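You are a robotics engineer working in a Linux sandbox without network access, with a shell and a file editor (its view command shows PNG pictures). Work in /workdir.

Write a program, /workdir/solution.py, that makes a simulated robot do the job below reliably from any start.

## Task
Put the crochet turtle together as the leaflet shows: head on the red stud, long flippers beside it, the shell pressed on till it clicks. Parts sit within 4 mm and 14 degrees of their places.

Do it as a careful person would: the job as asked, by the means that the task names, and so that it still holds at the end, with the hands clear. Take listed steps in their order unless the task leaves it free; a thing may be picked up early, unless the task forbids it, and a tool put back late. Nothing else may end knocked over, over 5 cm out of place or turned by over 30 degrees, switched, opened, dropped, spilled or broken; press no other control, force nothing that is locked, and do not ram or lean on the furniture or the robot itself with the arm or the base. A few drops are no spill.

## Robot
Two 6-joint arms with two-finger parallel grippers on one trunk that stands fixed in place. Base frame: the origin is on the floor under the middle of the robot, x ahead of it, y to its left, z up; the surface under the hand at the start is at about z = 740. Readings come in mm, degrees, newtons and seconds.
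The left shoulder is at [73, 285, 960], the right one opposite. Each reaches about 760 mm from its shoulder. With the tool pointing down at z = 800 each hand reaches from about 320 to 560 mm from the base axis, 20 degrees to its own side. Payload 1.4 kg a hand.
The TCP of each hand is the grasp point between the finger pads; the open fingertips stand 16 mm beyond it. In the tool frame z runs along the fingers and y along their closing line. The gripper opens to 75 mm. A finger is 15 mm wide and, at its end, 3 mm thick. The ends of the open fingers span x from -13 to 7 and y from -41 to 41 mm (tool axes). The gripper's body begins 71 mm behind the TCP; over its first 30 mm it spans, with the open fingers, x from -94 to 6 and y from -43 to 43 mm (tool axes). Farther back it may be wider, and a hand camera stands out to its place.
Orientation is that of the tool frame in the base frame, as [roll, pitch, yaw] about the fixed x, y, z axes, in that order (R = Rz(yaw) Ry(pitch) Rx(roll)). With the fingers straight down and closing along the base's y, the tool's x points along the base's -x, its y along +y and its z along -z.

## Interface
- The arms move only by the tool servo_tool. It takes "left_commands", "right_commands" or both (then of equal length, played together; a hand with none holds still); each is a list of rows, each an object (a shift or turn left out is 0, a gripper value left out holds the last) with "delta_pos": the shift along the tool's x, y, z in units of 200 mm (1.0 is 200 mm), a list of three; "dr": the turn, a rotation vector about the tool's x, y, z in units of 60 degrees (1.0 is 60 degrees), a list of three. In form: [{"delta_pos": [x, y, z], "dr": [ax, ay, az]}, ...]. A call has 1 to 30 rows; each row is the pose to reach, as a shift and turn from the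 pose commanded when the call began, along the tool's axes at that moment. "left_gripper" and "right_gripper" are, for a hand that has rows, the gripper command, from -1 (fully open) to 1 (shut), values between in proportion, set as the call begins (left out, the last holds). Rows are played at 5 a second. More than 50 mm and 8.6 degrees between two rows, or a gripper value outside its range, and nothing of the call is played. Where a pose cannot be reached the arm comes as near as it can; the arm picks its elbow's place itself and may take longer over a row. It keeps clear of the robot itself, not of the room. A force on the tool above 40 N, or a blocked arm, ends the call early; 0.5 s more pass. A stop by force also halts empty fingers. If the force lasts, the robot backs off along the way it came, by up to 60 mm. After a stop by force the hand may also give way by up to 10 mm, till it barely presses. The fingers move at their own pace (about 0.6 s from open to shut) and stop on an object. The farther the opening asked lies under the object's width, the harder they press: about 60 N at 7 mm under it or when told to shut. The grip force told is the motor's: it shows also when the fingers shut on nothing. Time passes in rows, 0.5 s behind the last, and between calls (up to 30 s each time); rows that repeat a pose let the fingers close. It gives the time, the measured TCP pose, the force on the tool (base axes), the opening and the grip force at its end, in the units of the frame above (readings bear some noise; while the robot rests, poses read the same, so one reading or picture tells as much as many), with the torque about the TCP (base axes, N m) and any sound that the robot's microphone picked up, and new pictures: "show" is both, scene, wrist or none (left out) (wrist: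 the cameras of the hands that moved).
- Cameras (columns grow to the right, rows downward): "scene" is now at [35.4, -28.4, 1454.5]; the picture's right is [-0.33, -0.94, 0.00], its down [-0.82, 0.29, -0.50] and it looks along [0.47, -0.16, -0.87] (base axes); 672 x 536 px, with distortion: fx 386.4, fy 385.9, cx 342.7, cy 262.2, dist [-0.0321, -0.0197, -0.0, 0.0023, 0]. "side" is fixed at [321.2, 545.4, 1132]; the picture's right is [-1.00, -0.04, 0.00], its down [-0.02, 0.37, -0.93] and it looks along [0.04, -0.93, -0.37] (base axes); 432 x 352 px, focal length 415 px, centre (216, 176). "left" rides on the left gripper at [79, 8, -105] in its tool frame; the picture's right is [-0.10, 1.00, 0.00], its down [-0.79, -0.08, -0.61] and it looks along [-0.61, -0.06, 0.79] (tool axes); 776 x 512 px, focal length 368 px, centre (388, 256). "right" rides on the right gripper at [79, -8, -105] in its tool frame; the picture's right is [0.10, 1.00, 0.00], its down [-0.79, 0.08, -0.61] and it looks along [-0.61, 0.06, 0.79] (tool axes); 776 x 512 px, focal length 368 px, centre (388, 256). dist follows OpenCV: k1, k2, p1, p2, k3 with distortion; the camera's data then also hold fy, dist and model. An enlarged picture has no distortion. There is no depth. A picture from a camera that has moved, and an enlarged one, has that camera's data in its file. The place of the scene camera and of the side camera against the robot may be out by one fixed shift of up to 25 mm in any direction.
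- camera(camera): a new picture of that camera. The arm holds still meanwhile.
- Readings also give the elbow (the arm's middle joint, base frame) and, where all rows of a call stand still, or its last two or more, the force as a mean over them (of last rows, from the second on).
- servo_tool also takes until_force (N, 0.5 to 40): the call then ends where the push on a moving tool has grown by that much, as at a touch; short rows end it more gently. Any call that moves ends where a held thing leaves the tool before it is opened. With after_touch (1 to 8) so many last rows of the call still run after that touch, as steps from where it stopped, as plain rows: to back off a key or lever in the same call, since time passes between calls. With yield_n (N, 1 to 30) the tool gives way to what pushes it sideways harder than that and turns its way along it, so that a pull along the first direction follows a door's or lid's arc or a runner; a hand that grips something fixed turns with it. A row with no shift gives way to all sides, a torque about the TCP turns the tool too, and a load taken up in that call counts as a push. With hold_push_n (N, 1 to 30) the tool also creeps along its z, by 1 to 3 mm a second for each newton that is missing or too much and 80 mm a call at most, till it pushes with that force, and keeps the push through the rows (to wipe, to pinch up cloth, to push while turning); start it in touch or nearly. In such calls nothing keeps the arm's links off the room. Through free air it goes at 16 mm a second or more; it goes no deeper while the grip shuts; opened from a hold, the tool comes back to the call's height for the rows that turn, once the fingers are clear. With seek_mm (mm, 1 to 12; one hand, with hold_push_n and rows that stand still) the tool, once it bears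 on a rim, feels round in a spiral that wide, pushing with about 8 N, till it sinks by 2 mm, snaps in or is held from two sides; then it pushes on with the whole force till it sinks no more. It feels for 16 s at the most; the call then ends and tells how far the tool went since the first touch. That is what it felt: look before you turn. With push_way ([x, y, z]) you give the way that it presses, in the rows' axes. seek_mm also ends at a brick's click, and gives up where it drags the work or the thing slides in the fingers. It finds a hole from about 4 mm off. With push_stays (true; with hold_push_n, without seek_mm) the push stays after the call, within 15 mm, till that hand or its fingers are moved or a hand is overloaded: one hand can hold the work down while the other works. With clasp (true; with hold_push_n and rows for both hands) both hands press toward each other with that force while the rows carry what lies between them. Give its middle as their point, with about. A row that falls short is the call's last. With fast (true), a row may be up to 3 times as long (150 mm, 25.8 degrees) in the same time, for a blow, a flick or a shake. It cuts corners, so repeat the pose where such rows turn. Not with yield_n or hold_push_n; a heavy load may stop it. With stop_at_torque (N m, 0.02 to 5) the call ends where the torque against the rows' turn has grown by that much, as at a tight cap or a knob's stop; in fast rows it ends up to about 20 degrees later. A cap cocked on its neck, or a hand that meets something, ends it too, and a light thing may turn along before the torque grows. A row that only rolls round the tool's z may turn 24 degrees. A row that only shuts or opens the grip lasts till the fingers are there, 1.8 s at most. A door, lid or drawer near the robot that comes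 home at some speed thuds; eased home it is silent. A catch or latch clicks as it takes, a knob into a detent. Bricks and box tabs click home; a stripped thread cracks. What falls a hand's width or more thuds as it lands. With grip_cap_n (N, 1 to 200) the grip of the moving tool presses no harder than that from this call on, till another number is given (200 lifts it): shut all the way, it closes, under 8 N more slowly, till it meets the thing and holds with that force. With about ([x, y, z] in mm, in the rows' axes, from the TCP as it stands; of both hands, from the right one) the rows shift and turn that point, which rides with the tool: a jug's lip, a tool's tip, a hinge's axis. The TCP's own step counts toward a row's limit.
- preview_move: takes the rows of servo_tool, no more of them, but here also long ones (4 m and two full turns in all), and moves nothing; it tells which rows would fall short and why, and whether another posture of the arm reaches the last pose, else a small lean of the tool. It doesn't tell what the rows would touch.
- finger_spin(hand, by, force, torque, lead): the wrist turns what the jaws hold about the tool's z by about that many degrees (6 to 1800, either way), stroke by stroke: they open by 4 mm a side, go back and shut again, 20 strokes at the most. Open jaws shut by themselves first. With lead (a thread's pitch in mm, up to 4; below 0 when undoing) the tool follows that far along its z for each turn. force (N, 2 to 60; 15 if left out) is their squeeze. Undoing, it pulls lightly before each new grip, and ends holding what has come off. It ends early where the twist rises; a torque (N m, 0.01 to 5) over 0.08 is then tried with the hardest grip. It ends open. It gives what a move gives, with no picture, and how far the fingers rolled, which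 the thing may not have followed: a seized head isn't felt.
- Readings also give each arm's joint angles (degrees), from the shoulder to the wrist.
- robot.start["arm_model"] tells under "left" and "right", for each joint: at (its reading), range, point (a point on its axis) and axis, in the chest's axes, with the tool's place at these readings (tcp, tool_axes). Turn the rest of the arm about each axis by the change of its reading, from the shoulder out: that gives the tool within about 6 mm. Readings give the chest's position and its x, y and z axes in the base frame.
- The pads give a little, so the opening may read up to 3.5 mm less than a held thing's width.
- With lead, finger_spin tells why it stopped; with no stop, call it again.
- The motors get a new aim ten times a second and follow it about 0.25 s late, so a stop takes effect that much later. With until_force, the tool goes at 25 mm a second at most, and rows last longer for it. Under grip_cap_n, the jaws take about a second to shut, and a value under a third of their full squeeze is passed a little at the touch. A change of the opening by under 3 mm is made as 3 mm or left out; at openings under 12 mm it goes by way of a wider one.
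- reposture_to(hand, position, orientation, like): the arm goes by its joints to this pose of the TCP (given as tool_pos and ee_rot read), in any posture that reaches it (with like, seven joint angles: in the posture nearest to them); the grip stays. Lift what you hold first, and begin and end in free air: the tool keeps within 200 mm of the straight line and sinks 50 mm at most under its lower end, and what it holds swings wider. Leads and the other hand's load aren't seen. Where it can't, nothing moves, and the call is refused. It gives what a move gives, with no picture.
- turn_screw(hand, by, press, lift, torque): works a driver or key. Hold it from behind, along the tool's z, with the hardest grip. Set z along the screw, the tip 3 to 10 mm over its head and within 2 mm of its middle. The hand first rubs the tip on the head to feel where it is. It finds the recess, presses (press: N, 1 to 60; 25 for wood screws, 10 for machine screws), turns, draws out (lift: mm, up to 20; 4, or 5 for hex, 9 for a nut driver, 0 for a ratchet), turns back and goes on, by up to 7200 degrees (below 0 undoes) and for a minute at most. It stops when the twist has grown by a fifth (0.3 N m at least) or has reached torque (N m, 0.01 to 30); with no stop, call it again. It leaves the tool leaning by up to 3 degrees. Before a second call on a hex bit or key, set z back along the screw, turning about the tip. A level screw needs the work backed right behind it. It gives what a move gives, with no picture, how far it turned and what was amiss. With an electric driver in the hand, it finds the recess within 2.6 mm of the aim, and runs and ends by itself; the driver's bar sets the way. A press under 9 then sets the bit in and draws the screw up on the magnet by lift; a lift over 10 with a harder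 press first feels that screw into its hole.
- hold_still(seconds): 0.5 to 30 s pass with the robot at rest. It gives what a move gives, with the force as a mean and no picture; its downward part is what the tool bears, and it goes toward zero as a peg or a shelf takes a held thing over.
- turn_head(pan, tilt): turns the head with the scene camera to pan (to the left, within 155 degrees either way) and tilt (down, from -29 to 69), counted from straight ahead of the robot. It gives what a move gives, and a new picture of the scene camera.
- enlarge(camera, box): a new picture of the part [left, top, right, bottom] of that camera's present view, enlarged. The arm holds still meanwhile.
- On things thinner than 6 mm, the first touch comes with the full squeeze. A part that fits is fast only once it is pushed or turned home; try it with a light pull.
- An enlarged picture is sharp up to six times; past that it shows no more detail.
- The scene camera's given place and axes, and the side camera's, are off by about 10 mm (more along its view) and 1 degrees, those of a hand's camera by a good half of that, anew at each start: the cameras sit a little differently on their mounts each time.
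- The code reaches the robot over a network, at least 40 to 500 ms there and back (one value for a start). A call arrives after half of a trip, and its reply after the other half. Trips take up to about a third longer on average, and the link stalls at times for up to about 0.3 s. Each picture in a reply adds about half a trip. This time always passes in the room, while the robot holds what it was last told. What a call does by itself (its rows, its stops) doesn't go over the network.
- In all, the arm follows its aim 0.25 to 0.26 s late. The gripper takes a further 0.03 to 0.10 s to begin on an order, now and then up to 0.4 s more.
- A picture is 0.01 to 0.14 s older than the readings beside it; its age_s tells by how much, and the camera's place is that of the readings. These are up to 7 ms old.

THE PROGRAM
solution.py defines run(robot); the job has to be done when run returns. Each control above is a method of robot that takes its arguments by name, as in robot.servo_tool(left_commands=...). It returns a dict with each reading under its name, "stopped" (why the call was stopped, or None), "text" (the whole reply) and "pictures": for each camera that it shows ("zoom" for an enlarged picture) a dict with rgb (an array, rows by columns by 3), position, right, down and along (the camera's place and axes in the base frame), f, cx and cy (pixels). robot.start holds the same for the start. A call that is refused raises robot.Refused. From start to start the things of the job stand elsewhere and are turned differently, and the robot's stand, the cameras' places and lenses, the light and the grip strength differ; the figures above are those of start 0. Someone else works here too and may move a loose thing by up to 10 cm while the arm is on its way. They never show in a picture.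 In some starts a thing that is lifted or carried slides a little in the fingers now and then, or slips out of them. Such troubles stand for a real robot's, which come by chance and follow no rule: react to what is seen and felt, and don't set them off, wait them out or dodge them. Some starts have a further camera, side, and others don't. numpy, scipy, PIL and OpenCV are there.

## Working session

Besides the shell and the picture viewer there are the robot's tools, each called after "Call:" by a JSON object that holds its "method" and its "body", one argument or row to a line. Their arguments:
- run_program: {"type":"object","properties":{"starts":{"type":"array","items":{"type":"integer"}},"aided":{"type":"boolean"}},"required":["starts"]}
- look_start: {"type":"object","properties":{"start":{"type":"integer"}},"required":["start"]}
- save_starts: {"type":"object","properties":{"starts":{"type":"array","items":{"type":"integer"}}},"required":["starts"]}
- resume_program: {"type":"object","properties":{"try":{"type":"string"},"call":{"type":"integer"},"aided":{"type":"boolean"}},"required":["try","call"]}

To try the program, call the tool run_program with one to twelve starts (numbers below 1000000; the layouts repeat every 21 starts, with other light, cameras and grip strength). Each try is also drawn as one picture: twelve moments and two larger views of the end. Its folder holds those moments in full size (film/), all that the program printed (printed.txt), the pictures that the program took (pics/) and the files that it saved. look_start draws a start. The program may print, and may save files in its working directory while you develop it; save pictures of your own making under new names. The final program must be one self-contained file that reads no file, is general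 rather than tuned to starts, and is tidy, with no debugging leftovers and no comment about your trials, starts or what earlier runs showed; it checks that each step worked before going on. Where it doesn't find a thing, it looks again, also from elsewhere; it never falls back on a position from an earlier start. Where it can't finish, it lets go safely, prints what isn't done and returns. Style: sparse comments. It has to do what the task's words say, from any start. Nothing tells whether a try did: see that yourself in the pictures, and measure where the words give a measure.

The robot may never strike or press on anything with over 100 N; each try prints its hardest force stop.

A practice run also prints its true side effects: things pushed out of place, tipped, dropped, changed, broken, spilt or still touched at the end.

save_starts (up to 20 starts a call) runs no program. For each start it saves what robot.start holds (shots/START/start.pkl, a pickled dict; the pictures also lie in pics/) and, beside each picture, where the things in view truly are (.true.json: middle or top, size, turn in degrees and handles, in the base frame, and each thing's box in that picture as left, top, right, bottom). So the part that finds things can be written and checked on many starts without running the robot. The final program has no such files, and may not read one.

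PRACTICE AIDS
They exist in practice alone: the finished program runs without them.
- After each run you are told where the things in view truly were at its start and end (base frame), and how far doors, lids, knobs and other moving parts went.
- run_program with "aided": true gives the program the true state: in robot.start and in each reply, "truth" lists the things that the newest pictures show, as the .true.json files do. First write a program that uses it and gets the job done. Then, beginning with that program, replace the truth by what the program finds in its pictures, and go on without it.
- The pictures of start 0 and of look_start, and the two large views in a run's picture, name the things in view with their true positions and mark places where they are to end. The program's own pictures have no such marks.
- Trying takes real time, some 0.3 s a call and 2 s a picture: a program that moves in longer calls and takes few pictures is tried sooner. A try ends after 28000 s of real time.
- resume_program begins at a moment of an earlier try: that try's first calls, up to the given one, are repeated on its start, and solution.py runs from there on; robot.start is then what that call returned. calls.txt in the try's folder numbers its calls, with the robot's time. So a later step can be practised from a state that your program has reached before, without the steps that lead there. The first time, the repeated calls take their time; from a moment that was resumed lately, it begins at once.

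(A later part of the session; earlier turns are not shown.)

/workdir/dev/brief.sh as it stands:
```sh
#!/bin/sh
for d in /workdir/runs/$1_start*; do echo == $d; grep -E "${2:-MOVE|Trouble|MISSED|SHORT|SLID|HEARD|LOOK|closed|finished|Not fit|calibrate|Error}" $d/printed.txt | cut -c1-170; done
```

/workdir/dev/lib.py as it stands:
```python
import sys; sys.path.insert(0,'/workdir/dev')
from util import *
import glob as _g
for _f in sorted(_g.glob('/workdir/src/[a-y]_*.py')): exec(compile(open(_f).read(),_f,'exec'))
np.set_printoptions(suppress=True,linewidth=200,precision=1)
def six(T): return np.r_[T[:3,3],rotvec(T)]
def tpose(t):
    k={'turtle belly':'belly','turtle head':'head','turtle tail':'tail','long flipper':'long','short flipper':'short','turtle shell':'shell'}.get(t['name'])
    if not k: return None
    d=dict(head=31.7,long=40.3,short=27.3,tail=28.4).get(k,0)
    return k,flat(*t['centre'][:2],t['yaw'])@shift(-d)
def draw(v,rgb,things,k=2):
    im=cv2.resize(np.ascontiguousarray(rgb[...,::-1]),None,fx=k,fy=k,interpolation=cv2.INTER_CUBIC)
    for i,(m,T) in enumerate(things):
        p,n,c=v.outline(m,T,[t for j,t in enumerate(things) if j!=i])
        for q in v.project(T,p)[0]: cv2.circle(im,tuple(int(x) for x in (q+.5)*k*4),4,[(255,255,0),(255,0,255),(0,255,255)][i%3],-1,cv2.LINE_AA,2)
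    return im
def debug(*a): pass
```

```bash
cd /workdir && dev/brief.sh 019 'Trouble|MISSED|SHORT|SLID|LOOK|closed|DROP|MOVE|at grasp|gripped' | head -330; cat dev/show.py
```

```text
== /workdir/runs/019_start22
[14] MOVE right ('short', 180, 0, 0, False) [ 514. -188.] -90 None
[20]  at grasp [-0.1 -0.3 -0.2 -0.1  0.1  0.1] [-1.0, -0.8, 2.0]
[21]  gripped 28.9 [ 1.2 -1.   0.3  0.2  0.3 -0.2]
[33] MOVE right ('belly', 60, 0, 0, False) [ 378. -100.] -32 None
[40]  at grasp [ 0.3 -0.7 -0.4 -0.1  0.  -0.1] [-3.8, -2.2, 0.7]
[41]  gripped 21.1 [ 0.2 -0.6  0.5 -0.2  0.  -0.2]
[54] MOVE right ('head', 0, 0, 0, False) [378.8 -96.5] -34 ('head', 0)
[64]  at grasp [-0.6 -0.4 -0.1 -0.1  0.1 -0.4] [-0.2, 0.3, 0.1]
[65]  gripped 41.1 [-0.3 -0.4 -0.1 -0.1  0.2 -0.3]
[92] MOVE right ('long', 0, 0, 0, False) [379.5 -97.9] -34 ('long', 54)
[101]  at grasp [ 0.3  0.3  0.   0.1 -0.2 -0.2] [-0.6, -0.3, 0.3]
[102]  gripped 31.1 [ 0.8  0.4  1.7  0.2 -0.  -0.2]
[106] DROP long 0.86 [386.8 -64.5  56.8   0.4   0.3  31. ]
Trouble: test drop
[112] MOVE right ('short', 0, 0, 0, False) [314.  35.] 90 None
[118]  at grasp [ 0.1 -0.7  0.1 -0.1 -0.6 -0.1] [0.4, 2.0, 0.6]
[119]  gripped 30.0 [ 0.7 -0.7 -0.3 -0.2 -0.5 -0.3]
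[121]    SLID 0.46 [-1.3 -0.5  3.5  1.9  0.6 -0.1] 30.0
Trouble: the short flipper didn't get down to the table
[141] MOVE right ('short', 0, -15, 0, False) [312.  33.] 90 None
[148]  at grasp [ 0.5  0.4 -0.9  0.1 -0.2  0. ] [-0.5, 0.3, 0.4]
[149]  gripped 27.8 [ 0.2  0.4 -0.2  0.  -0.2 -0.3]
[151]    SLID 0.55 [-3.5  5.4 -7.6  5.2 -4.7 -3.4] 27.8
[162] MOVE right ('long', 0, 0, 0, False) [ 376.4 -102.3] -34 ('long', 54)
[170]  at grasp [-0.6 -0.1 -0.5 -0.   0.1  0. ] [3.2, 4.9, 0.5]
[171]  gripped 31.1 [ 0.5  0.5  1.7 -0.   0.2 -0.1]
[207] MOVE right ('long', 0, 0, 0, False) [377.5 -99.4] -34 ('long', -54)
Trouble: the long flipper isn't where it was seen
[212] MOVE right ('long', 0, 0, 0, False) [377.5 -99.4] -34 ('long', -54)
[218]  at grasp [ 0.   0.3 -0.8 -0.2  0.1  0.1] [0.9, 0.5, 0.2]
[219]  gripped 31.1 [ 0.1 -0.4  0.1 -0.  -0.1 -0.3]
[254] MOVE right ('short', 0, 0, 0, False) [377.4 -99.7] -34 ('short', 130)
[260]  at grasp [ 1.2  0.2 -0.6 -0.1 -0.1 -0.3] [-0.2, 0.1, 0.6]
[261]  gripped 28.9 [ 0.7 -0.8  1.1  0.  -0.  -0.6]
[288] MOVE left ('short', 0, 0, 0, False) [378.1 -98.6] -34 ('short', -130)
[294]  at grasp [ 0.8  0.3  1.   0.1 -0.  -0.3] [2.0, -0.7, -0.4]
[295]  gripped 28.9 [ 1.7  0.8  2.3  0.1  0.2 -0.2]
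[325] MOVE left ('tail', 0, 15, -12, False) [318.  35.] 30 None
[336]  at grasp [ 0.3 -1.5 -0.8  0.8  0.5 -0.2] [2.7, 0.2, 1.6]
[337]  gripped 19.6 [ 0.7  1.   0.5  0.5  0.3 -0. ]
[339]    SLID 0.79 [-3.1  1.8 -0.1 -0.4 -0.3 -0.7] 19.6
[341] DROP tail 0.43 [393.2  46.5  20.9   1.2  -0.1  83.3]
Trouble: test drop
[348] MOVE left ('tail', 180, 0, 0, False) [372.  60.] 150 None
[355]  at grasp [ 0.1 -0.4  0.4 -0.4 -0.2  0.2] [0.3, 0.2, 0.9]
[356]  gripped 20.0 [ 0.7 -1.2  1.7 -0.1 -0.1  0.1]
[369] MOVE right ('tail', 0, 0, 0, False) [387.4 -99.9] -34 ('tail', 180)
[380]  at grasp [ 0.2  1.   1.  -0.  -0.1 -0.2] [0.0, -1.2, 0.3]
[381]  gripped 20.0 [ 0.4  0.9  1.  -0.1 -0.1 -0.1]
[407] MOVE right ('shell', 60, 0, 0, False) [384.2 -99.1] -30 shell
[417]  at grasp [ 0.  -0.6  0.4  0.1 -0.1  0. ] [0.1, 0.4, 0.9]
[418]  gripped 26.3 [-0.  -0.1  0.4 -0.   0.  -0. ]
[423] DROP shell 0.61 [376.7 -97.6  58.4   0.2  -0.2 -30.1]
Trouble: test drop
[429] MOVE right ('shell', 320, 0, 0, False) [ 520. -265.] 120 None
[435]  at grasp [-0.   0.6 -0.5  0.   0.2  0.3] [1.0, 0.5, 1.0]
[436]  gripped 27.0 [-0.4  0.2 -0.4  0.  -0.   0.2]
[449] MOVE right ('shell', 300, 0, 0, False) [384.  -99.4] 90 shell
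[459]  at grasp [ 0.1 -0.3  0.5 -0.1 -0.1  0.1] [0.8, -0.6, 0.2]
[460]  gripped 26.3 [ 0.2 -0.1  0.5 -0.2 -0.1  0.4]
[488]  closed 0.58 0.70 [ -0.1  -0.3  22.6   0.    0.7 123.6]
== /workdir/runs/019_start28
[14] MOVE right ('short', 0, 0, 0, False) [330. 154.] -60 None
[20]  at grasp [-0.5  0.7 -1.   0.  -0.   0.1] [0.0, 0.4, 0.7]
[21]  gripped 29.1 [-0.2  0.7 -0.1  0.  -0.1  0.1]
[25] DROP short 0.35 [330.1   9.   26.8   0.5  -0.6 -17.2]
Trouble: test drop
[31] MOVE right ('long', 0, 0, 0, False) [ 455. -271.] -60 None
[38]  at grasp [ 0.2  0.6  0.3  0.3 -0.1  0.3] [0.1, 0.1, 1.1]
[39]  gripped 31.0 [-0.1 -0.4  0.6  0.5 -0.3  0.3]
[51] MOVE right ('belly', 0, 0, 0, False) [ 396. -140.] -40 None
[57]  at grasp [ 0.2  0.1  0.4 -0.   0.2 -0. ] [-1.5, -0.1, 0.4]
[58]  gripped 21.1 [-0.1 -0.   1.2  0.2  0.2  0.1]
[71] MOVE right ('head', 0, 0, 0, False) [ 397.  -141.2] -40 ('head', 0)
[77]  at grasp [ 0.5 -0.1 -0.2  0.1  0.1  0. ] [-0.1, -0.4, 1.1]
[78]  gripped 41.0 [ 1.1 -0.2  0.4  0.1  0.  -0.1]
[105] MOVE right ('long', 0, 0, 0, False) [ 397.  -142.1] -40 ('long', 54)
[114]  at grasp [-1.1  1.3 -1.3 -0.3 -0.3  0.2] [-1.7, 1.3, 0.0]
[115]  gripped 31.0 [-0.7  0.9 -1.8 -0.1 -0.1  0.1]
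[155] MOVE left ('long', 180, -30, 0, False) [430.  52.] 150 None
[162]  at grasp [-0.2  0.4  0.5  0.5 -0.3  0.2] [-4.0, 2.1, 0.5]
[163]  gripped 31.0 [-0.5  0.6  1.   0.4 -0.3  0.2]
[177] MOVE right ('long', 0, 0, 0, False) [ 395.4 -144.9] -40 ('long', -54)
Trouble: the long flipper isn't where it was seen
[184] MOVE left ('long', 180, 0, 0, False) [403.  75.] 150 None
[191]  at grasp [ 0.6 -0.3 -0.7 -0.1 -0.2  0.3] [-1.5, 0.3, 1.3]
[192]  gripped 31.0 [-0.2 -0.1 -0.7 -0.  -0.3  0.3]
[204] MOVE right ('long', 0, 0, 0, False) [ 393.2 -145.9] -40 ('long', -54)
[212]  at grasp [ 0.7  0.5  0.7  0.5 -0.  -0.2] [-0.5, -0.2, 0.7]
[213]  gripped 31.0 [ 0.5  0.2  0.8  0.5  0.1 -0.2]
[242] MOVE right ('short', 0, 0, 0, False) [ 394.  -143.8] -40 ('short', 130)
[251]  at grasp [ 0.2 -0.4  0.8  0.1 -0.1 -0. ] [-0.3, -0.9, -0.1]
[252]  gripped 29.1 [-0.1 -0.4  0.7 -0.  -0.2 -0. ]
[280] MOVE right ('short', 0, -15, 0, False) [428.   2.] 60 None
[290]  at grasp [ 0.2  0.   0.6 -0.1 -0.2  0.2] [-2.7, -0.8, 0.2]
[291]  gripped 29.1 [ 1.   0.5  1.8 -0.  -0.1  0.1]
[304] MOVE left ('short', 0, 0, 0, False) [ 395.5 -142.2] -40 ('short', -130)
[310]  at grasp [ 0.6  0.6  0.2 -0.   0.1 -0.1] [-3.3, 2.6, 1.1]
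[311]  gripped 29.1 [ 1.   0.4  0.7 -0.   0.1 -0.3]
[341] MOVE right ('tail', 180, -30, 0, False) [ 551. -173.] -90 None
[348]  at grasp [-0.5  0.2  0.1  0.1  0.  -0.1] [-4.0, -1.5, 2.2]
[349]  gripped 19.8 [-1.6  0.5  0.1 -0.  -0.3 -0.1]
[361] MOVE right ('tail', 0, 0, 0, False) [ 393.1 -143.3] -40 ('tail', 180)
[368]  at grasp [-0.2 -0.3  0.6 -0.4 -0.1  0. ] [-0.1, 0.1, 0.2]
[369]  gripped 19.8 [-0.1 -0.4  1.3 -0.4 -0.1  0. ]
[373] DROP tail 1.09 [ 368.5 -154.4   54.8   -2.4    1.4   20.8]
Trouble: test drop
[379] MOVE right ('tail', 180, 0, 0, False) [478. -46.] 120 None
Trouble: the tail isn't where it was seen
[385] MOVE right ('tail', 0, 0, 0, True) [ 322. -298.] -90 None
[395]  at grasp [ 0.   0.  -3.3 -0.  -0.2  0.1] [-1.9, -1.0, 7.9]
[396]  gripped 0.0 [-3.4 -0.7 -1.1 -0.1 -1.   0. ]
Trouble: the grip on the tail failed
[401] MOVE right ('tail', 0, -15, 0, False) [ 322. -248.] -90 None
[407]  at grasp [ -1.7   0.6 -26.2  -0.8   0.6  -0.3] [-2.7, -3.0, 14.8]
Trouble: the fingers didn't get round the tail
[412] MOVE right ('long', 0, 0, 0, False) [455. -38.] 120 None
[418]  at grasp [ 0.1  0.1 -0.4 -0.  -0.2 -0.2] [0.0, 0.8, 0.1]
[419]  gripped 31.0 [ 0.6  0.   0.5 -0.   0.  -0.2]
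[433] MOVE right ('tail', 0, 0, 0, False) [ 330. -238.] -90 None
[438]  at grasp [  0.6  -0.4 -22.8   0.1   0.2  -0.2] [-4.1, -1.1, 10.0]
Trouble: the fingers didn't get round the tail
[442] MOVE right ('tail', 0, -30, 0, False) [ 455. -288.] 0 None
Trouble: the tail isn't where it was seen
[451] MOVE right ('tail', 0, -15, 0, False) [ 453. -273.] -60 None
[456]  at grasp [ -1.2  -0.1 -25.5  -0.3   0.5  -0.3] [-7.3, -2.9, 16.2]
Trouble: the fingers didn't get round the tail
== /workdir/runs/019_start31
[17] MOVE right ('short', 0, 0, 0, False) [ 232. -194.] -60 None
[24]  at grasp [-0.7 -0.2 -0.4  0.4  0.4 -0.1] [-0.6, -0.3, 0.9]
[25]  gripped 29.0 [-0.8  0.3 -0.2  0.3  0.4 -0.3]
[36] MOVE right ('belly', 160, 0, 0, False) [ 382. -120.] 136 None
[43]  at grasp [-0.8 -0.6 -0.5  0.  -0.2  0.2] [0.7, 0.2, 0.3]
[44]  gripped 20.8 [-0.7 -0.7 -0.5 -0.2 -0.2  0.3]
[56] MOVE right ('head', 180, -15, 0, False) [ 282. -419.] 90 None
[62]  at grasp [-1.  -0.5 -0.2  0.1 -0.2  0.1] [0.3, 0.4, 1.5]
[63]  gripped 40.9 [-0.5  0.4 -0.2 -0.1  0.   0.1]
[74] MOVE right ('head', 0, 0, 0, False) [ 382.4 -121.3] 135 ('head', 0)
[80]  at grasp [ 0.8  0.2  0.7 -0.1 -0.  -0.2] [0.8, 0.8, 0.1]
[81]  gripped 40.9 [ 0.7  0.2  1.  -0.1 -0.  -0.1]
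[108] MOVE right ('long', 180, 0, 0, False) [378.  79.] -30 None
[115]  at grasp [ 0.4 -0.4  0.2 -0.   0.1 -0.3] [-5.9, 0.2, 0.9]
[116]  gripped 31.0 [-0.1 -0.4  0.2  0.1  0.1 -0.3]
[131] MOVE left ('long', 0, 0, 0, False) [ 381.2 -121.9] 135 ('long', 54)
[140]  at grasp [ 0.3 -0.1 -0.2 -0.3  0.3  0. ] [-1.7, 1.6, -0.2]
[141]  gripped 31.0 [-0.9  0.4  0.2 -0.   0.2  0.1]
[145] DROP long 0.66 [ 381.4  -61.5   56.4    0.5    0.3 -145.5]
Trouble: test drop
[152] MOVE left ('long', 0, 0, 0, True) [455.  31.] 60 None
[160]  at grasp [ 0.6 -0.8 -0.1  0.2  0.2  0.5] [0.3, -1.2, 0.6]
[161]  gripped 12.2 [ 1.1 -0.9  1.   0.1 -0.   0.4]
[174] MOVE left ('long', 0, 0, 0, False) [ 380.4 -117.7] 134 ('long', 54)
[184]  at grasp [-0.5 -0.7  0.3 -0.  -0.1  0.3] [-2.1, 0.2, 0.2]
[185]  gripped 31.0 [-0.6 -0.8 -0.2 -0.1 -0.1  0.2]
[215] MOVE right ('long', 0, 0, 0, False) [ 383.8 -117.9] 134 ('long', -54)
[222]  at grasp [-0.5  0.3 -0.7  0.  -0.1 -0.2] [-0.3, -0.1, 2.1]
[223]  gripped 31.0 [ 0.5  0.1 -0.1 -0.2  0.1 -0.4]
[256] MOVE right ('short', 0, 0, 0, False) [ 384.1 -117.3] 134 ('short', 130)
[264]  at grasp [ 1.  -0.4  0.7 -0.1  0.1 -0.2] [-4.3, -4.3, 1.8]
[265]  gripped 29.0 [ 0.3 -0.1  0.4 -0.2 -0.  -0.3]
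[297] MOVE right ('short', 0, 0, 0, False) [ 384.8 -117.2] 134 ('short', -130)
[304]  at grasp [-0.1 -0.4 -1.   0.1  0.2  0. ] [-0.4, 0.4, 0.8]
[305]  gripped 29.0 [ 0.7 -0.6 -0.9 -0.   0.1 -0.2]
[337] MOVE left ('tail', 0, 0, 0, False) [357. 106.] -60 None
[344]  at grasp [-0.5  0.  -0.4 -0.  -0.4  0.4] [0.1, -0.3, 0.6]
[345]  gripped 19.8 [-0.3 -0.3 -0.3 -0.  -0.2  0.2]
[349] DROP tail 0.51 [376.4 137.4  24.2   1.7   1.3 -47.7]
Trouble: test drop
[355] MOVE left ('tail', 0, -15, 0, False) [361. 106.] -60 None
[363]  at grasp [-0.1 -0.1  0.4  0.2 -0.  -0.2] [-1.1, 0.2, 0.0]
[364]  gripped 19.8 [-1.1  0.7  0.8  0.2 -0.1 -0.3]
[376] MOVE right ('tail', 0, 0, 0, False) [ 388.8 -117.2] 134 ('tail', 180)
[383]  at grasp [ 0.7  0.3 -0.1  0.2 -0.   0.2] [0.4, 0.1, 0.3]
[384]  gripped 19.8 [ 0.9 -0.7  1.7  0.1 -0.   0.2]
[425] MOVE right ('shell', 0, 0, 0, False) [ 388.  -116.9] 30 shell
Trouble: not all the limbs sit in their places
[432] MOVE right ('head', 0, 0, 0, False) [ 311. -219.] -90 None
[439]  at grasp [-0.5  0.4  0.5  0.1  0.1  0.1] [-0.4, 0.6, 0.1]
[440]  gripped 40.9 [-0.6  0.4  0.6  0.1 -0.1  0.1]
[453] MOVE right ('head', 0, 0, 0, False) [ 386.2 -117.1] 135 ('head', 0)
[459]  at grasp [-0.3  0.4 -0.3 -0.1  0.   0.3] [-0.5, 0.1, 1.5]
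[460]  gripped 40.9 [ 0.   0.1 -0.1  0.2  0.   0.1]
[491] MOVE right ('shell', 340, 0, 0, False) [ 384.4 -117.4] 50 shell
[501]  at grasp [ 0.5 -1.   0.7 -0.1  0.2  0.1] [-2.4, 0.3, -0.8]
[502]  gripped 26.7 [-0.6 -0.7  0.6 -0.2  0.2  0.2]
[529]  closed 0.60 0.74 [ -0.1   0.8  22.8   0.7   0.2 -82.3]
== /workdir/runs/019_start33
[14] MOVE left ('belly', 120, 0, 0, False) [388. -40.] -80 None
[23]  at grasp [0.2 0.9 0.6 0.4 0.1 0.2] [1.2, -0.9, 0.2]
[24]  gripped 21.2 [0.1 0.5 1.  0.6 0.1 0.1]
[38] MOVE right ('head', 0, 0, 0, False) [394. -41.] -76 ('head', 0)
[46]  at grasp [-0.5  0.   0.1  0.2 -0.3 -0.2] [-0.3, 0.0, 1.2]
[47]  gripped 40.8 [ 0.   0.2  0.3  0.1 -0.2 -0. ]
[75] MOVE right ('long', 0, 0, 0, False) [393.1 -40.9] -76 ('long', 54)
[82]  at grasp [ 0.4 -0.3 -0.7  0.1 -0.1  0.3] [-0.3, -0.4, 1.3]
[83]  gripped 31.2 [ 0.3  0.8 -0.1 -0.1 -0.1  0.1]
[101]  MISSED [-0.3  0.1  0.9]
[134] MOVE left ('long', 0, 0, 0, False) [393.1 -40.2] -76 ('long', -54)
[140]  at grasp [-0.7  0.5  0.1 -0.2  0.1  0.3] [0.4, -0.9, 0.2]
[141]  gripped 31.2 [ 0.6 -0.4  1.2 -0.2  0.1  0.7]
[145] DROP long 1.02 [ 416.2  -17.3   55.4   -0.6    0.3 -122.6]
Trouble: test drop
[152] MOVE left ('long', 0, 0, 0, True) [261. -25.] -90 None
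[162]  at grasp [-0.4  0.8 -5.  -0.8 -0.2  0. ] [0.0, -1.8, 8.4]
Trouble: the fingers didn't get round the long flipper
[168] MOVE right ('long', 180, 0, 0, False) [257. -15.] -90 None
[173]  at grasp [  0.5  -2.7 -18.5   0.1  -0.1   0.1] [-3.1, -2.1, 9.0]
Trouble: the fingers didn't get round the long flipper
[177] MOVE left ('long', 180, 0, 0, False) [357. 135.] 90 None
[183]  at grasp [ -0.    0.3 -18.7   0.2   0.1  -0.2] [-0.8, 2.9, 7.8]
Trouble: the fingers didn't get round the long flipper
[189] MOVE left ('long', 0, -15, 0, False) [292. -62.] -120 None
[199]  at grasp [ -4.3   1.2 -17.   -1.5   1.1  -0.6] [-6.6, 7.5, 28.8]
Trouble: the fingers didn't get round the long flipper
[205] MOVE right ('long', 180, -15, 0, False) [267. -37.] -90 None
[211]  at grasp [ -0.2  -0.1 -16.7   0.3   0.9   0.3] [-2.7, -2.7, 6.6]
Trouble: the fingers didn't get round the long flipper
[216] MOVE left ('long', 0, 0, 0, False) [261. -25.] -90 None
[222]  at grasp [  0.1   0.4 -18.9  -0.1   0.1  -0.2] [-2.3, 2.5, 7.1]
Trouble: the fingers didn't get round the long flipper
== /workdir/runs/019_start34
[14] MOVE right ('tail', 0, 0, 0, False) [ 284. -144.] -60 None
[21]  at grasp [ 0.8 -0.5 -0.4 -0.1 -0.  -0.1] [-0.8, 0.8, 1.1]
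[22]  gripped 19.9 [ 1.  -0.9  0.1 -0.1  0.3 -0.2]
[35] MOVE left ('belly', 60, 0, 0, False) [384. -20.] -72 None
[43]  at grasp [-0.3 -0.8  0.6  0.3  0.1 -0.1] [-2.2, 0.9, 0.8]
[44]  gripped 21.0 [ 0.4 -0.3  0.7  0.2 -0.  -0.3]
[57] MOVE right ('head', 0, 0, 0, False) [383.8 -16.9] -75 ('head', 0)
[63]  at grasp [-0.2  0.4 -0.2  0.  -0.1 -0.3] [3.0, 2.0, 1.1]
[64]  gripped 40.9 [ 0.5  0.7  1.8 -0.1  0.1 -0.3]
[68] DROP head 0.88 [395.7 -57.1  39.7  -0.4   0.2 -74.1]
Trouble: test drop
[74] MOVE right ('head', 180, 0, 0, False) [ 382. -194.] -90 None
[80]  at grasp [-0.2 -0.1 -0.1 -0.   0.3 -0.3] [0.6, 1.8, 0.3]
[81]  gripped 40.9 [-0.   0.7  1.2  0.1  0.2 -0.4]
[93] MOVE right ('head', 0, 0, 0, False) [384.4 -17.2] -75 ('head', 0)
[100]  at grasp [-0.6  0.3 -0.7 -0.5  0.1  0.1] [0.2, 0.6, 1.0]
[101]  gripped 40.9 [-0.4 -0.1 -0.3 -0.2  0.1  0.1]
[128] MOVE right ('long', 0, 0, 0, False) [382.8 -17.7] -75 ('long', 54)
[137]  at grasp [ 1.1 -0.4  1.1  0.3  0.3 -0.3] [5.9, 1.9, -1.4]
[138]  gripped 31.0 [ 1.4 -1.4  2.   0.5  0.3 -0.4]
[179] MOVE left ('long', 0, 0, 0, False) [382.  -18.3] -75 ('long', -54)
[187]  at grasp [ 0.4  1.1 -0.6 -0.  -0.1  0.2] [0.5, -0.6, 1.4]
[188]  gripped 31.0 [ 0.7  0.9  0.  -0.  -0.1  0.2]
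[217] MOVE left ('short', 0, 0, 0, False) [382.6 -18.8] -74 ('short', 130)
[224]  at grasp [-0.2 -0.2  0.1  0.6  0.5  0.3] [-0.4, 1.0, 0.5]
[225]  gripped 28.9 [-0.7  1.   0.4  0.3  0.3  0.1]
[255] MOVE left ('short', 0, 0, 0, False) [280. 154.] -30 None
[262]  at grasp [-0.  -0.5 -0.1 -0.  -0.2  0.1] [1.5, -0.7, 2.0]
[263]  gripped 28.9 [ 0.5 -0.2  0.3 -0.  -0.  -0.2]
[267] DROP short 0.58 [317.  162.8  24.4   0.2   0.5 -22. ]
Trouble: test drop
[273] MOVE left ('short', 0, -15, 0, False) [280. 156.] -30 None
[279]  at grasp [-0.  -0.1 -0.3 -0.1  0.1 -0.2] [-2.2, 0.8, -0.2]
[280]  gripped 28.9 [-1.  -0.1 -0.3  0.   0.  -0.1]
[292] MOVE right ('short', 0, 0, 0, False) [381.  -17.4] -75 ('short', -130)
[298]  at grasp [-1.   0.5  0.   0.3  0.  -0.2] [3.9, 4.3, -1.0]
[299]  gripped 28.9 [ 0.  -0.3  0.3  0.4  0.  -0.2]
[334] MOVE right ('tail', 0, 0, 0, False) [379.9 -17.5] -74 ('tail', 180)
[341]  at grasp [ 0.6 -0.9 -0.2 -0.2 -0.1  0. ] [0.3, 0.6, 0.9]
[342]  gripped 19.9 [-0.7 -2.1  0.5  0.   0.1 -0.4]
[346] DROP tail 0.71 [346.2 -39.7  54.8   1.6  -0.2  78.9]
Trouble: test drop
[352] MOVE right ('tail', 0, 0, 0, True) [ 353. -171.] -90 None
[362]  at grasp [ 0.5  0.6 -2.2  0.1  0.2 -0.1] [-0.9, -0.6, 6.4]
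[363]  gripped 12.9 [-0.9 -0.4  1.6  0.  -0.3  0.1]
[365]    SLID 0.58 [ -0.9  -2.2   3.1 -13.9  -0.5  -1.1] 12.9
[369]    SLID 0.79 [ 1.1 -1.1 -2.3 -3.8 -0.9  1.2] 12.9
[376] MOVE right ('tail', 0, 0, 0, False) [380.3 -18.3] -73 ('tail', 180)
[383]  at grasp [ 0.  -0.7  0.2 -0.2 -0.1 -0.4] [-1.6, -1.0, 0.5]
[384]  gripped 19.9 [-0.1 -0.6  0.2 -0.2 -0.1 -0.4]
[412] MOVE right ('shell', 300, 0, 0, False) [380.2 -19. ] 100 shell
[423]  at grasp [-0.2  0.3 -0.6  0.2  0.1 -0.1] [-0.6, -0.4, 0.6]
[424]  gripped 27.0 [ 0.1 -1.3  2.4  0.2  0.2 -0.2]
[428] DROP shell 0.92 [379.9 -19.1  54.3   0.3   0.7  99.8]
Trouble: test drop
[434] MOVE left ('shell', 20, 0, 0, False) [403. 179.] 0 None
[441]  at grasp [ 0.3 -0.  -0.  -0.   0.   0. ] [-0.3, -0.4, 0.5]
[442]  gripped 26.2 [ 0.6  0.3  0.7 -0.   0.   0. ]
[454] MOVE left ('shell', 340, 0, 0, False) [380.7 -19.8] 40 shell
[466]  at grasp [1.  0.5 0.7 0.2 0.2 0.3] [-1.9, 1.5, 0.9]
[467]  gripped 27.1 [-0.4  0.1  0.6  0.2  0.1 -0. ]
[503]  closed 0.66 0.61 [ -0.5  -1.7  23.6  -0.8   1.2 118.6]
== /workdir/runs/019_start36
[14] MOVE left ('short', 0, 0, 0, False) [317.  83.] 60 None
[20]  at grasp [-0.1 -0.8 -0.6 -0.  -0.  -0. ] [0.8, -0.1, 0.3]
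[21]  gripped 29.0 [ 0.9 -1.2  0.7  0.1 -0.  -0. ]
[33] MOVE right ('belly', 140, 0, 0, False) [390. -40.] -80 None
[42]  at grasp [ 0.3  0.3  0.4  0.3  0.1 -0.1] [3.6, 3.7, 0.7]
[43]  gripped 20.6 [-0.   0.6  0.6  0.1  0.2 -0.1]
[56] MOVE right ('head', 0, 0, 0, False) [392.  -35.2] -84 ('head', 0)
[64]  at grasp [-0.7  0.4 -0.2 -0.4  0.   0.2] [0.5, 0.7, 0.2]
[65]  gripped 40.9 [-0.7 -0.1  0.1 -0.5 -0.  -0. ]
[69] DROP head 0.34 [393.6 -82.2  34.3  -0.    0.  -83.7]
Trouble: test drop
[75] MOVE right ('head', 180, 0, 0, False) [ 338. -169.] -90 None
[83]  at grasp [-0.5  0.3  0.4 -0.1 -0.1 -0.2] [1.0, -1.0, 1.2]
[84]  gripped 40.9 [-0.6  1.3  1.4 -0.2  0.  -0.1]
[96] MOVE right ('head', 0, 0, 0, False) [391.2 -36.8] -84 ('head', 0)
[105]  at grasp [-0.3 -0.9  0.4 -0.6  0.  -0. ] [-0.2, 0.6, 1.2]
[106]  gripped 40.9 [-0.5 -1.4  0.9 -0.4  0.1 -0. ]
[141] MOVE right ('long', 0, 0, 0, False) [391.2 -37. ] -84 ('long', 54)
[147]  at grasp [ 0.7 -0.5 -0.  -0.2  0.1 -0.2] [0.2, 0.7, 0.2]
[148]  gripped 31.0 [-0.2 -1.1  0.9 -0.   0.1 -0.2]
[152] DROP long 1.1 [426.7 -57.1  37.2   0.3  -0.2 -30.6]
Trouble: test drop
[158] MOVE right ('long', 0, -15, 0, False) [ 338. -169.] -60 None
[165]  at grasp [-0.   0.3 -0.1  0.1 -0.  -0.2] [-2.0, -1.6, 0.7]
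[166]  gripped 31.0 [ 0.1  0.6  0.1  0.2  0.3 -0.4]
[178] MOVE right ('long', 0, 0, 0, False) [390.3 -37. ] -85 ('long', 54)
[184]  at grasp [-0.   1.1 -0.5 -0.3 -0.1  0.1] [-0.2, 0.7, -0.1]
[185]  gripped 31.0 [ 0.4 -0.5  0.1 -0.2  0.  -0.1]
[215] MOVE left ('long', 0, 0, 0, False) [390.5 -37.3] -85 ('long', -54)
[222]  at grasp [ 0.1 -0.7  0.4 -0.   0.1  0.1] [0.3, 0.5, 0.6]
[223]  gripped 31.0 [-0.4 -0.5  0.6 -0.   0.2 -0.3]
[264] MOVE left ('short', 0, 0, 0, False) [387.2 -36.9] -85 ('short', 130)
[271]  at grasp [ 0.3  0.5 -0.1 -0.1  0.1 -0.1] [0.3, 0.7, 0.1]
[272]  gripped 29.0 [ 0.5  0.   0.1  0.1  0.  -0.1]
[303] MOVE left ('short', 0, 0, 0, False) [286. 131.] -30 None
[309]  at grasp [ 0.4  0.2 -0.6 -0.2  0.2 -0.1] [-3.1, 1.3, -0.2]
[310]  gripped 29.0 [ 0.2 -0.5 -0.6 -0.2  0.2 -0.1]
[314] DROP short 0.55 [334.7 107.   24.1   0.2   0.1  -7.7]
Trouble: test drop
[320] MOVE right ('short', 0, -15, 0, False) [336. 106.] 150 None
[329]  at grasp [ 0.2  0.5  0.9  0.1 -0.2 -0.2] [-0.2, -1.2, 0.5]
[330]  gripped 29.0 [ 0.2  0.2  2.1  0.2 -0.1 -0.4]
[344] MOVE right ('short', 0, 0, 0, False) [387.7 -36.5] -85 ('short', -130)
[352]  at grasp [ 0.5  0.8  0.   0.2  0.  -0.1] [-1.0, -2.2, 1.0]
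[353]  gripped 29.0 [0.2 1.  1.3 0.1 0.  0.1]
"""python dev/show.py run start n1 n2 ... : the last fit of each model drawn on those pictures"""
exec(open('/workdir/dev/lib.py').read())
def fits(run,st):
    out=[]
    with open(glob.glob(f'/workdir/runs/{int(run):03d}_start{st}/fits.pkl')[0],'rb') as f:
        while True:
            try: out.append(pickle.load(f))
            except EOFError: return out
if __name__=='__main__':
    L=load(sys.argv[1],sys.argv[2]); F=fits(sys.argv[1],sys.argv[2]); ims=[]
    for a in sys.argv[3:]:
        n=int(a.rstrip('p')); p=pic(L[n][3]); fs=[f for f in F if f[0]==n and f[2] in MODELS]; im=np.ascontiguousarray(p['rgb'][...,::-1])
        if fs and not a.endswith('p'):
            keep=[f for i,f in enumerate(fs) if not any(g[2]==f[2] and norm((g[4]-f[4])[:3,3])<25 for g in fs[i+1:])]
            keep=[f for f in keep if np.allclose(f[1],fs[-1][1])]
            im=draw(View(p,fs[-1][1]),p['rgb'],[(MODELS[f[2]],f[4]) for f in keep],1)
        im=cv2.resize(im,(776,512)); cv2.putText(im,a,(4,16),0,.6,(0,255,255),1); ims.append(im)
    if len(ims)%2 and len(ims)>1: ims.append(ims[0]*0)
    cv2.imwrite('v/s.png',np.vstack([np.hstack(ims[i:i+2]) for i in range(0,len(ims),2)]))
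```

```bash
cd /workdir && sed -n '/^\[145\] DROP/,/^\[177\]/p' runs/019_start33/printed.txt | cut -c1-220; echo; sed -n '/^\[373\] DROP/,/^\[412\] MOVE/p' runs/019_start28/printed.txt | cut -c1-220; echo; sed -n '/^\[112\] MOVE/,/^\[162\] MOVE/p' runs/019_start22/printed.txt | cut -c1-220;  sed -n '/^\[207\] MOVE/,/^\[218\]/p' runs/019_start22/printed.txt | cut -c1-220; sed -n '/^\[177\] MOVE/,/^\[191\]/p' runs/019_start28/printed.txt | cut -c1-220; sed -n '/^\[425\] MOVE/,/^\[432\]/p' runs/019_start31/printed.txt | cut -c1-220
```

```text
[145] DROP long 1.02 [ 416.2  -17.3   55.4   -0.6    0.3 -122.6]
Trouble: test drop
[148]  travel left 1 0 28
[152] survey [('belly', [399.0, -42.0], -76), ('shell', [483.0, -291.0], 0), ('short', [513.0, 79.0], 142), ('short', [305.0, 65.0], 171), ('tail', [437.0, 193.0], -9), ('long', [392.0, 4.0], -103)] [('head', 0), ('long'
[152] seat costs [[1.3, 0.0, inf, inf], [inf, inf, 0.0, 0.0]]
[152] MOVE left ('long', 0, 0, 0, True) [261. -25.] -90 None
[152]  travel left 1 0 15
[154]  sight left long 0.64 [11.1 19.4 -7.2 24.  -9.7 -6.7] z 10.8 tilt 25.8
[156]  sight left long 0.64 [ 0.5 -0.7 -0.8  1.5 -0.2 -0.1] z 9.9 tilt 27.3
[162]  at grasp [-0.4  0.8 -5.  -0.8 -0.2  0. ] [0.0, -1.8, 8.4]
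Trouble: the fingers didn't get round the long flipper
[163]  travel left 1 0 28
[168] survey [('belly', [396.0, -34.0], -76), ('shell', [477.0, -279.0], 0), ('short', [510.0, 86.0], 142), ('short', [302.0, 73.0], 172), ('long', [397.0, 14.0], -109), ('tail', [434.0, 201.0], -10)] [('head', 0), ('lon
[168] seat costs [[0.9, 0.0, inf, inf], [inf, inf, 0.0, 0.0]]
[168] MOVE right ('long', 180, 0, 0, False) [257. -15.] -90 None
[168]  travel right 1 0 23
[170]  sight right long 0.79 [  5.7 -10.5  -5.9  43.7  -2.5   3.5] z 12.1 tilt 43.8
[172]  sight right long 0.83 [ 0.3  0.2  1.2  0.8 -0.2  0.3] z 13.2 tilt 44.6
[173]  at grasp [  0.5  -2.7 -18.5   0.1  -0.1   0.1] [-3.1, -2.1, 9.0]
Trouble: the fingers didn't get round the long flipper
[174]  travel right 1 0 32
[177] survey [('belly', [395.0, -34.0], -76), ('shell', [478.0, -281.0], 0), ('short', [302.0, 73.0], 171), ('short', [510.0, 86.0], 141), ('tail', [434.0, 200.0], -10), ('long', [397.0, 14.0], -109)] [('head', 0), ('lon

[373] DROP tail 1.09 [ 368.5 -154.4   54.8   -2.4    1.4   20.8]
Trouble: test drop
[376]  travel right 1 0 30
[379] survey [('belly', [394.0, -143.0], -45), ('shell', [601.0, -429.0], 0), ('tail', [459.0, -148.0], -165)] [('head', 0), ('long', 54), ('long', -54), ('short', 130), ('short', -130)]
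[379] seat costs [[inf], [0.7]]
[379] MOVE right ('tail', 180, 0, 0, False) [478. -46.] 120 None
[379]  travel right 1 0 25
[381]  sight right tail 0.24 [-12.4 -22.3 -18.8  -3.6 -17.6   1.2] z -0.8 tilt 17.9
Trouble: the tail isn't where it was seen
[381]  travel right 1 0 30
[385] survey [('belly', [394.0, -143.0], -45), ('shell', [595.0, -429.0], 0), ('tail', [376.0, -174.0], 15)] [('head', 0), ('long', 54), ('long', -54), ('short', 130), ('short', -130)]
[385] seat costs [[inf], [0.7]]
[385] MOVE right ('tail', 0, 0, 0, True) [ 322. -298.] -90 None
[385]  travel right 1 0 30
[387]  sight right tail 0.38 [ 0.5 10.4 -3.7 29.6 -1.9 -1.6] z 14.3 tilt 29.7
[389]  sight right tail 0.38 [ 1.4 -2.8 -1.9 -0.4 -0.5  0.3] z 11.3 tilt 29.3
[395]  at grasp [ 0.   0.  -3.3 -0.  -0.2  0.1] [-1.9, -1.0, 7.9]
[396]  gripped 0.0 [-3.4 -0.7 -1.1 -0.1 -1.   0. ]
Trouble: the grip on the tail failed
[398]  travel right 1 0 30
[401] survey [('belly', [390.0, -146.0], -36), ('shell', [595.0, -429.0], 0), ('tail', [388.0, -180.0], 34)] [('head', 0), ('long', 54), ('long', -54), ('short', 130), ('short', -130)]
[401] seat costs [[inf], [0.7]]
[401] MOVE right ('tail', 0, -15, 0, False) [ 322. -248.] -90 None
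[401]  travel right 1 0 49
[403]  sight right tail 0.47 [  6.1   9.9 -17.9   8.9 -14.8  -5.4] z 0.1 tilt 17.2
[405]  sight right tail 0.35 [ 0.1 -0.2 -2.  -0.5  0.2 -0.2] z -1.8 tilt 16.8
[407]  at grasp [ -1.7   0.6 -26.2  -0.8   0.6  -0.3] [-2.7, -3.0, 14.8]
Trouble: the fingers didn't get round the tail
[408]  travel right 1 0 30
[412] survey [('belly', [390.0, -146.0], -36), ('shell', [605.0, -427.0], 0), ('long', [438.0, -129.0], 14), ('tail', [398.0, -176.0], 32)] [('head', 0), ('long', -54), ('short', 130), ('short', -130)]
[412] seat costs [[inf, inf], [0.0, 0.7]]
[412] MOVE right ('long', 0, 0, 0, False) [455. -38.] 120 None

[112] MOVE right ('short', 0, 0, 0, False) [314.  35.] 90 None
[112]  travel right 1 0 2
[114]  sight right short 0.5 [-20.3  -5.4  11.4 -22.    2.6   4.9] z 11.4 tilt 22.2
[116]  sight right short 0.49 [-1.6  0.8 -0.1  1.   0.2 -0. ] z 11.2 tilt 21.2
[118]  at grasp [ 0.1 -0.7  0.1 -0.1 -0.6 -0.1] [0.4, 2.0, 0.6]
[119]  gripped 30.0 [ 0.7 -0.7 -0.3 -0.2 -0.5 -0.3]
[121]    SLID 0.46 [-1.3 -0.5  3.5  1.9  0.6 -0.1] 30.0
[121]  travel right 3 0 18
[124]    load 0.54 [-0.1 -0.   0.1  1.2  0.2 -0. ] 30.0
[127]  set down [ 0.1  0.2 -7.7  0.2 -0.3  0. ] [1.3, 1.7, 7.6]
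Trouble: the short flipper didn't get down to the table
[128]  travel right 3 0 18
[131]    load 0.45 [-0.5 -0.1 -0.7  2.1 -0.5  0.2] 30.0
[134]  set down [ 0.3  0.2 -5.8 -0.1 -0.2 -0.1] [-1.7, -1.5, 5.0]
[136]  travel right 3 0 34
[141] survey [('belly', [376.0, -102.0], -34), ('shell', [511.0, -369.0], 0), ('short', [380.0, 88.0], 39), ('short', [398.0, -35.0], 10), ('long', [403.0, -257.0], -95), ('tail', [584.0, -6.0], 91), ('long', [509.0, -19
[141] seat costs [[inf, inf, inf, 0.0, inf], [1.0, 0.7, 0.7, inf, 0.0]]
[141] MOVE right ('short', 0, -15, 0, False) [312.  33.] 90 None
[141]  travel right 1 0 33
[143]  sight right short 0.53 [-22.6  -3.   12.8 -13.8   6.7   5.4] z 12.8 tilt 15.4
[145]  sight right short 0.55 [-1.   1.1 -0.6 -0.3 -0.2 -0. ] z 12.1 tilt 15.5
[148]  at grasp [ 0.5  0.4 -0.9  0.1 -0.2  0. ] [-0.5, 0.3, 0.4]
[149]  gripped 27.8 [ 0.2  0.4 -0.2  0.  -0.2 -0.3]
[151]    SLID 0.55 [-3.5  5.4 -7.6  5.2 -4.7 -3.4] 27.8
[151]  travel right 3 0 37
[154]    load 0.56 [ 0.9  0.6 -1.1  2.4 -0.3 -0.7] 27.8
[157]  set down [-0.8 -0.2 -1.7  0.3 -0.3  0.1] [1.7, -0.1, 3.1]
[159]  travel right 1 0 34
[162] survey [('belly', [376.0, -102.0], -34), ('shell', [511.0, -369.0], 0), ('short', [380.0, 88.0], 39), ('short', [509.0, -191.0], -93), ('long', [310.0, 29.0], 81), ('long', [403.0, -258.0], -95), ('tail', [584.0, -
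[162] seat costs [[inf, inf, inf, 0.0, inf], [0.9, 0.7, 0.0, inf, 0.0]]
[162] MOVE right ('long', 0, 0, 0, False) [ 376.4 -102.3] -34 ('long', 54)
[207] MOVE right ('long', 0, 0, 0, False) [377.5 -99.4] -34 ('long', -54)
[207]  travel right 1 0 31
[209]  sight right long 0.12 [-32.9 -30.3  16.5   1.   16.3  -3.9] z 16.5 tilt 16.3
Trouble: the long flipper isn't where it was seen
[209]  travel right 1 0 34
[212] survey [('belly', [378.0, -99.0], -34), ('shell', [512.0, -366.0], 0), ('long', [347.0, -212.0], -80), ('short', [381.0, 90.0], 40), ('short', [510.0, -189.0], -93), ('tail', [584.0, -4.0], 90)] [('head', 0), ('lon
[212] seat costs [[inf, inf, 0.0, inf], [0.7, 0.0, inf, 0.0]]
[212] MOVE right ('long', 0, 0, 0, False) [377.5 -99.4] -34 ('long', -54)
[212]  travel right 1 0 38
[214]  sight right long 0.83 [ 1.1 -1.1  0.   0.5  0.3  1.8] z 0.0 tilt 0.6
[216]  sight right long 0.92 [ 0.1 -0.2 -0.5 -0.  -0.3  0. ] z -0.5 tilt 0.4
[218]  at grasp [ 0.   0.3 -0.8 -0.2  0.1  0.1] [0.9, 0.5, 0.2]
[177] MOVE right ('long', 0, 0, 0, False) [ 395.4 -144.9] -40 ('long', -54)
[177]  travel right 1 0 16
[180]  sight right long 0.04 [11.4 45.4 12.1  0.1 -0.7  4.2] z 12.1 tilt 0.7
Trouble: the long flipper isn't where it was seen
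[180]  travel right 1 0 30
[184] survey [('belly', [395.0, -145.0], -40), ('shell', [602.0, -431.0], 0), ('tail', [622.0, -79.0], -167), ('short', [329.0, 5.0], -19), ('short', [488.0, -62.0], 86), ('long', [404.0, 135.0], 177)] [('head', 0), ('lo
[184] seat costs [[inf, inf, 0.7, inf], [0.7, 0.7, inf, 0.0]]
[184] MOVE left ('long', 180, 0, 0, False) [403.  75.] 150 None
[184]  travel left 1 0 44
[186]  sight left long 0.85 [ 6.   4.3  0.6  0.6  2.  -1.7] z 0.6 tilt 2.1
[188]  sight left long 0.87 [ 1.2  0.5  0.3 -0.   0.4  0.1] z 0.7 tilt 2.0
[191]  at grasp [ 0.6 -0.3 -0.7 -0.1 -0.2  0.3] [-1.5, 0.3, 1.3]
[425] MOVE right ('shell', 0, 0, 0, False) [ 388.  -116.9] 30 shell
[425]  travel right 1 0 28
[427]  sight right belly 0.64 [ 3.4  3.7  0.5 -0.  -0.3 -0.4] z 0.3 tilt 0.3
[429]  inspect ('head', 0) 0.66 0.53 [  0.2  -0.7  -0.2  -0.8   0.2 -10.1]
[429]  inspect ('long', 54) 0.66 0.71 [-0.5  0.3 -0.6 -0.2 -1.2 -0.5]
[429]  inspect ('long', -54) 0.66 0.86 [ 0.3  0.  -1.5  0.3 -0.6 -0. ]
[429]  inspect ('short', 130) 0.66 0.81 [-0.1  0.1 -0.9 -1.7 -1.  -1.4]
[429]  inspect ('short', -130) 0.66 0.69 [ 0.5 -0.  -0.7 -0.3 -0.7  0.5]
[429]  inspect ('tail', 180) 0.66 0.70 [-0.  -0.1 -0.4 -1.1  0.1  0.5]
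Trouble: not all the limbs sit in their places
[429]  travel right 1 0 31
[432] survey [('belly', [387.0, -117.0], 134), ('shell', [499.0, -333.0], 0), ('head', [359.0, -88.0], 123)] [('long', 54), ('long', -54), ('short', 130), ('short', -130), ('tail', 180)]
```

```bash
cd /workdir && export OMP_NUM_THREADS=1 OPENBLAS_NUM_THREADS=1 && python dev/show.py 19 33 156 172p 182 221p && cp v/s.png v/s1.png && python dev/show.py 19 28 389 389p 437 437p && cp v/s.png v/s2.png
```

```text
(no output)
```

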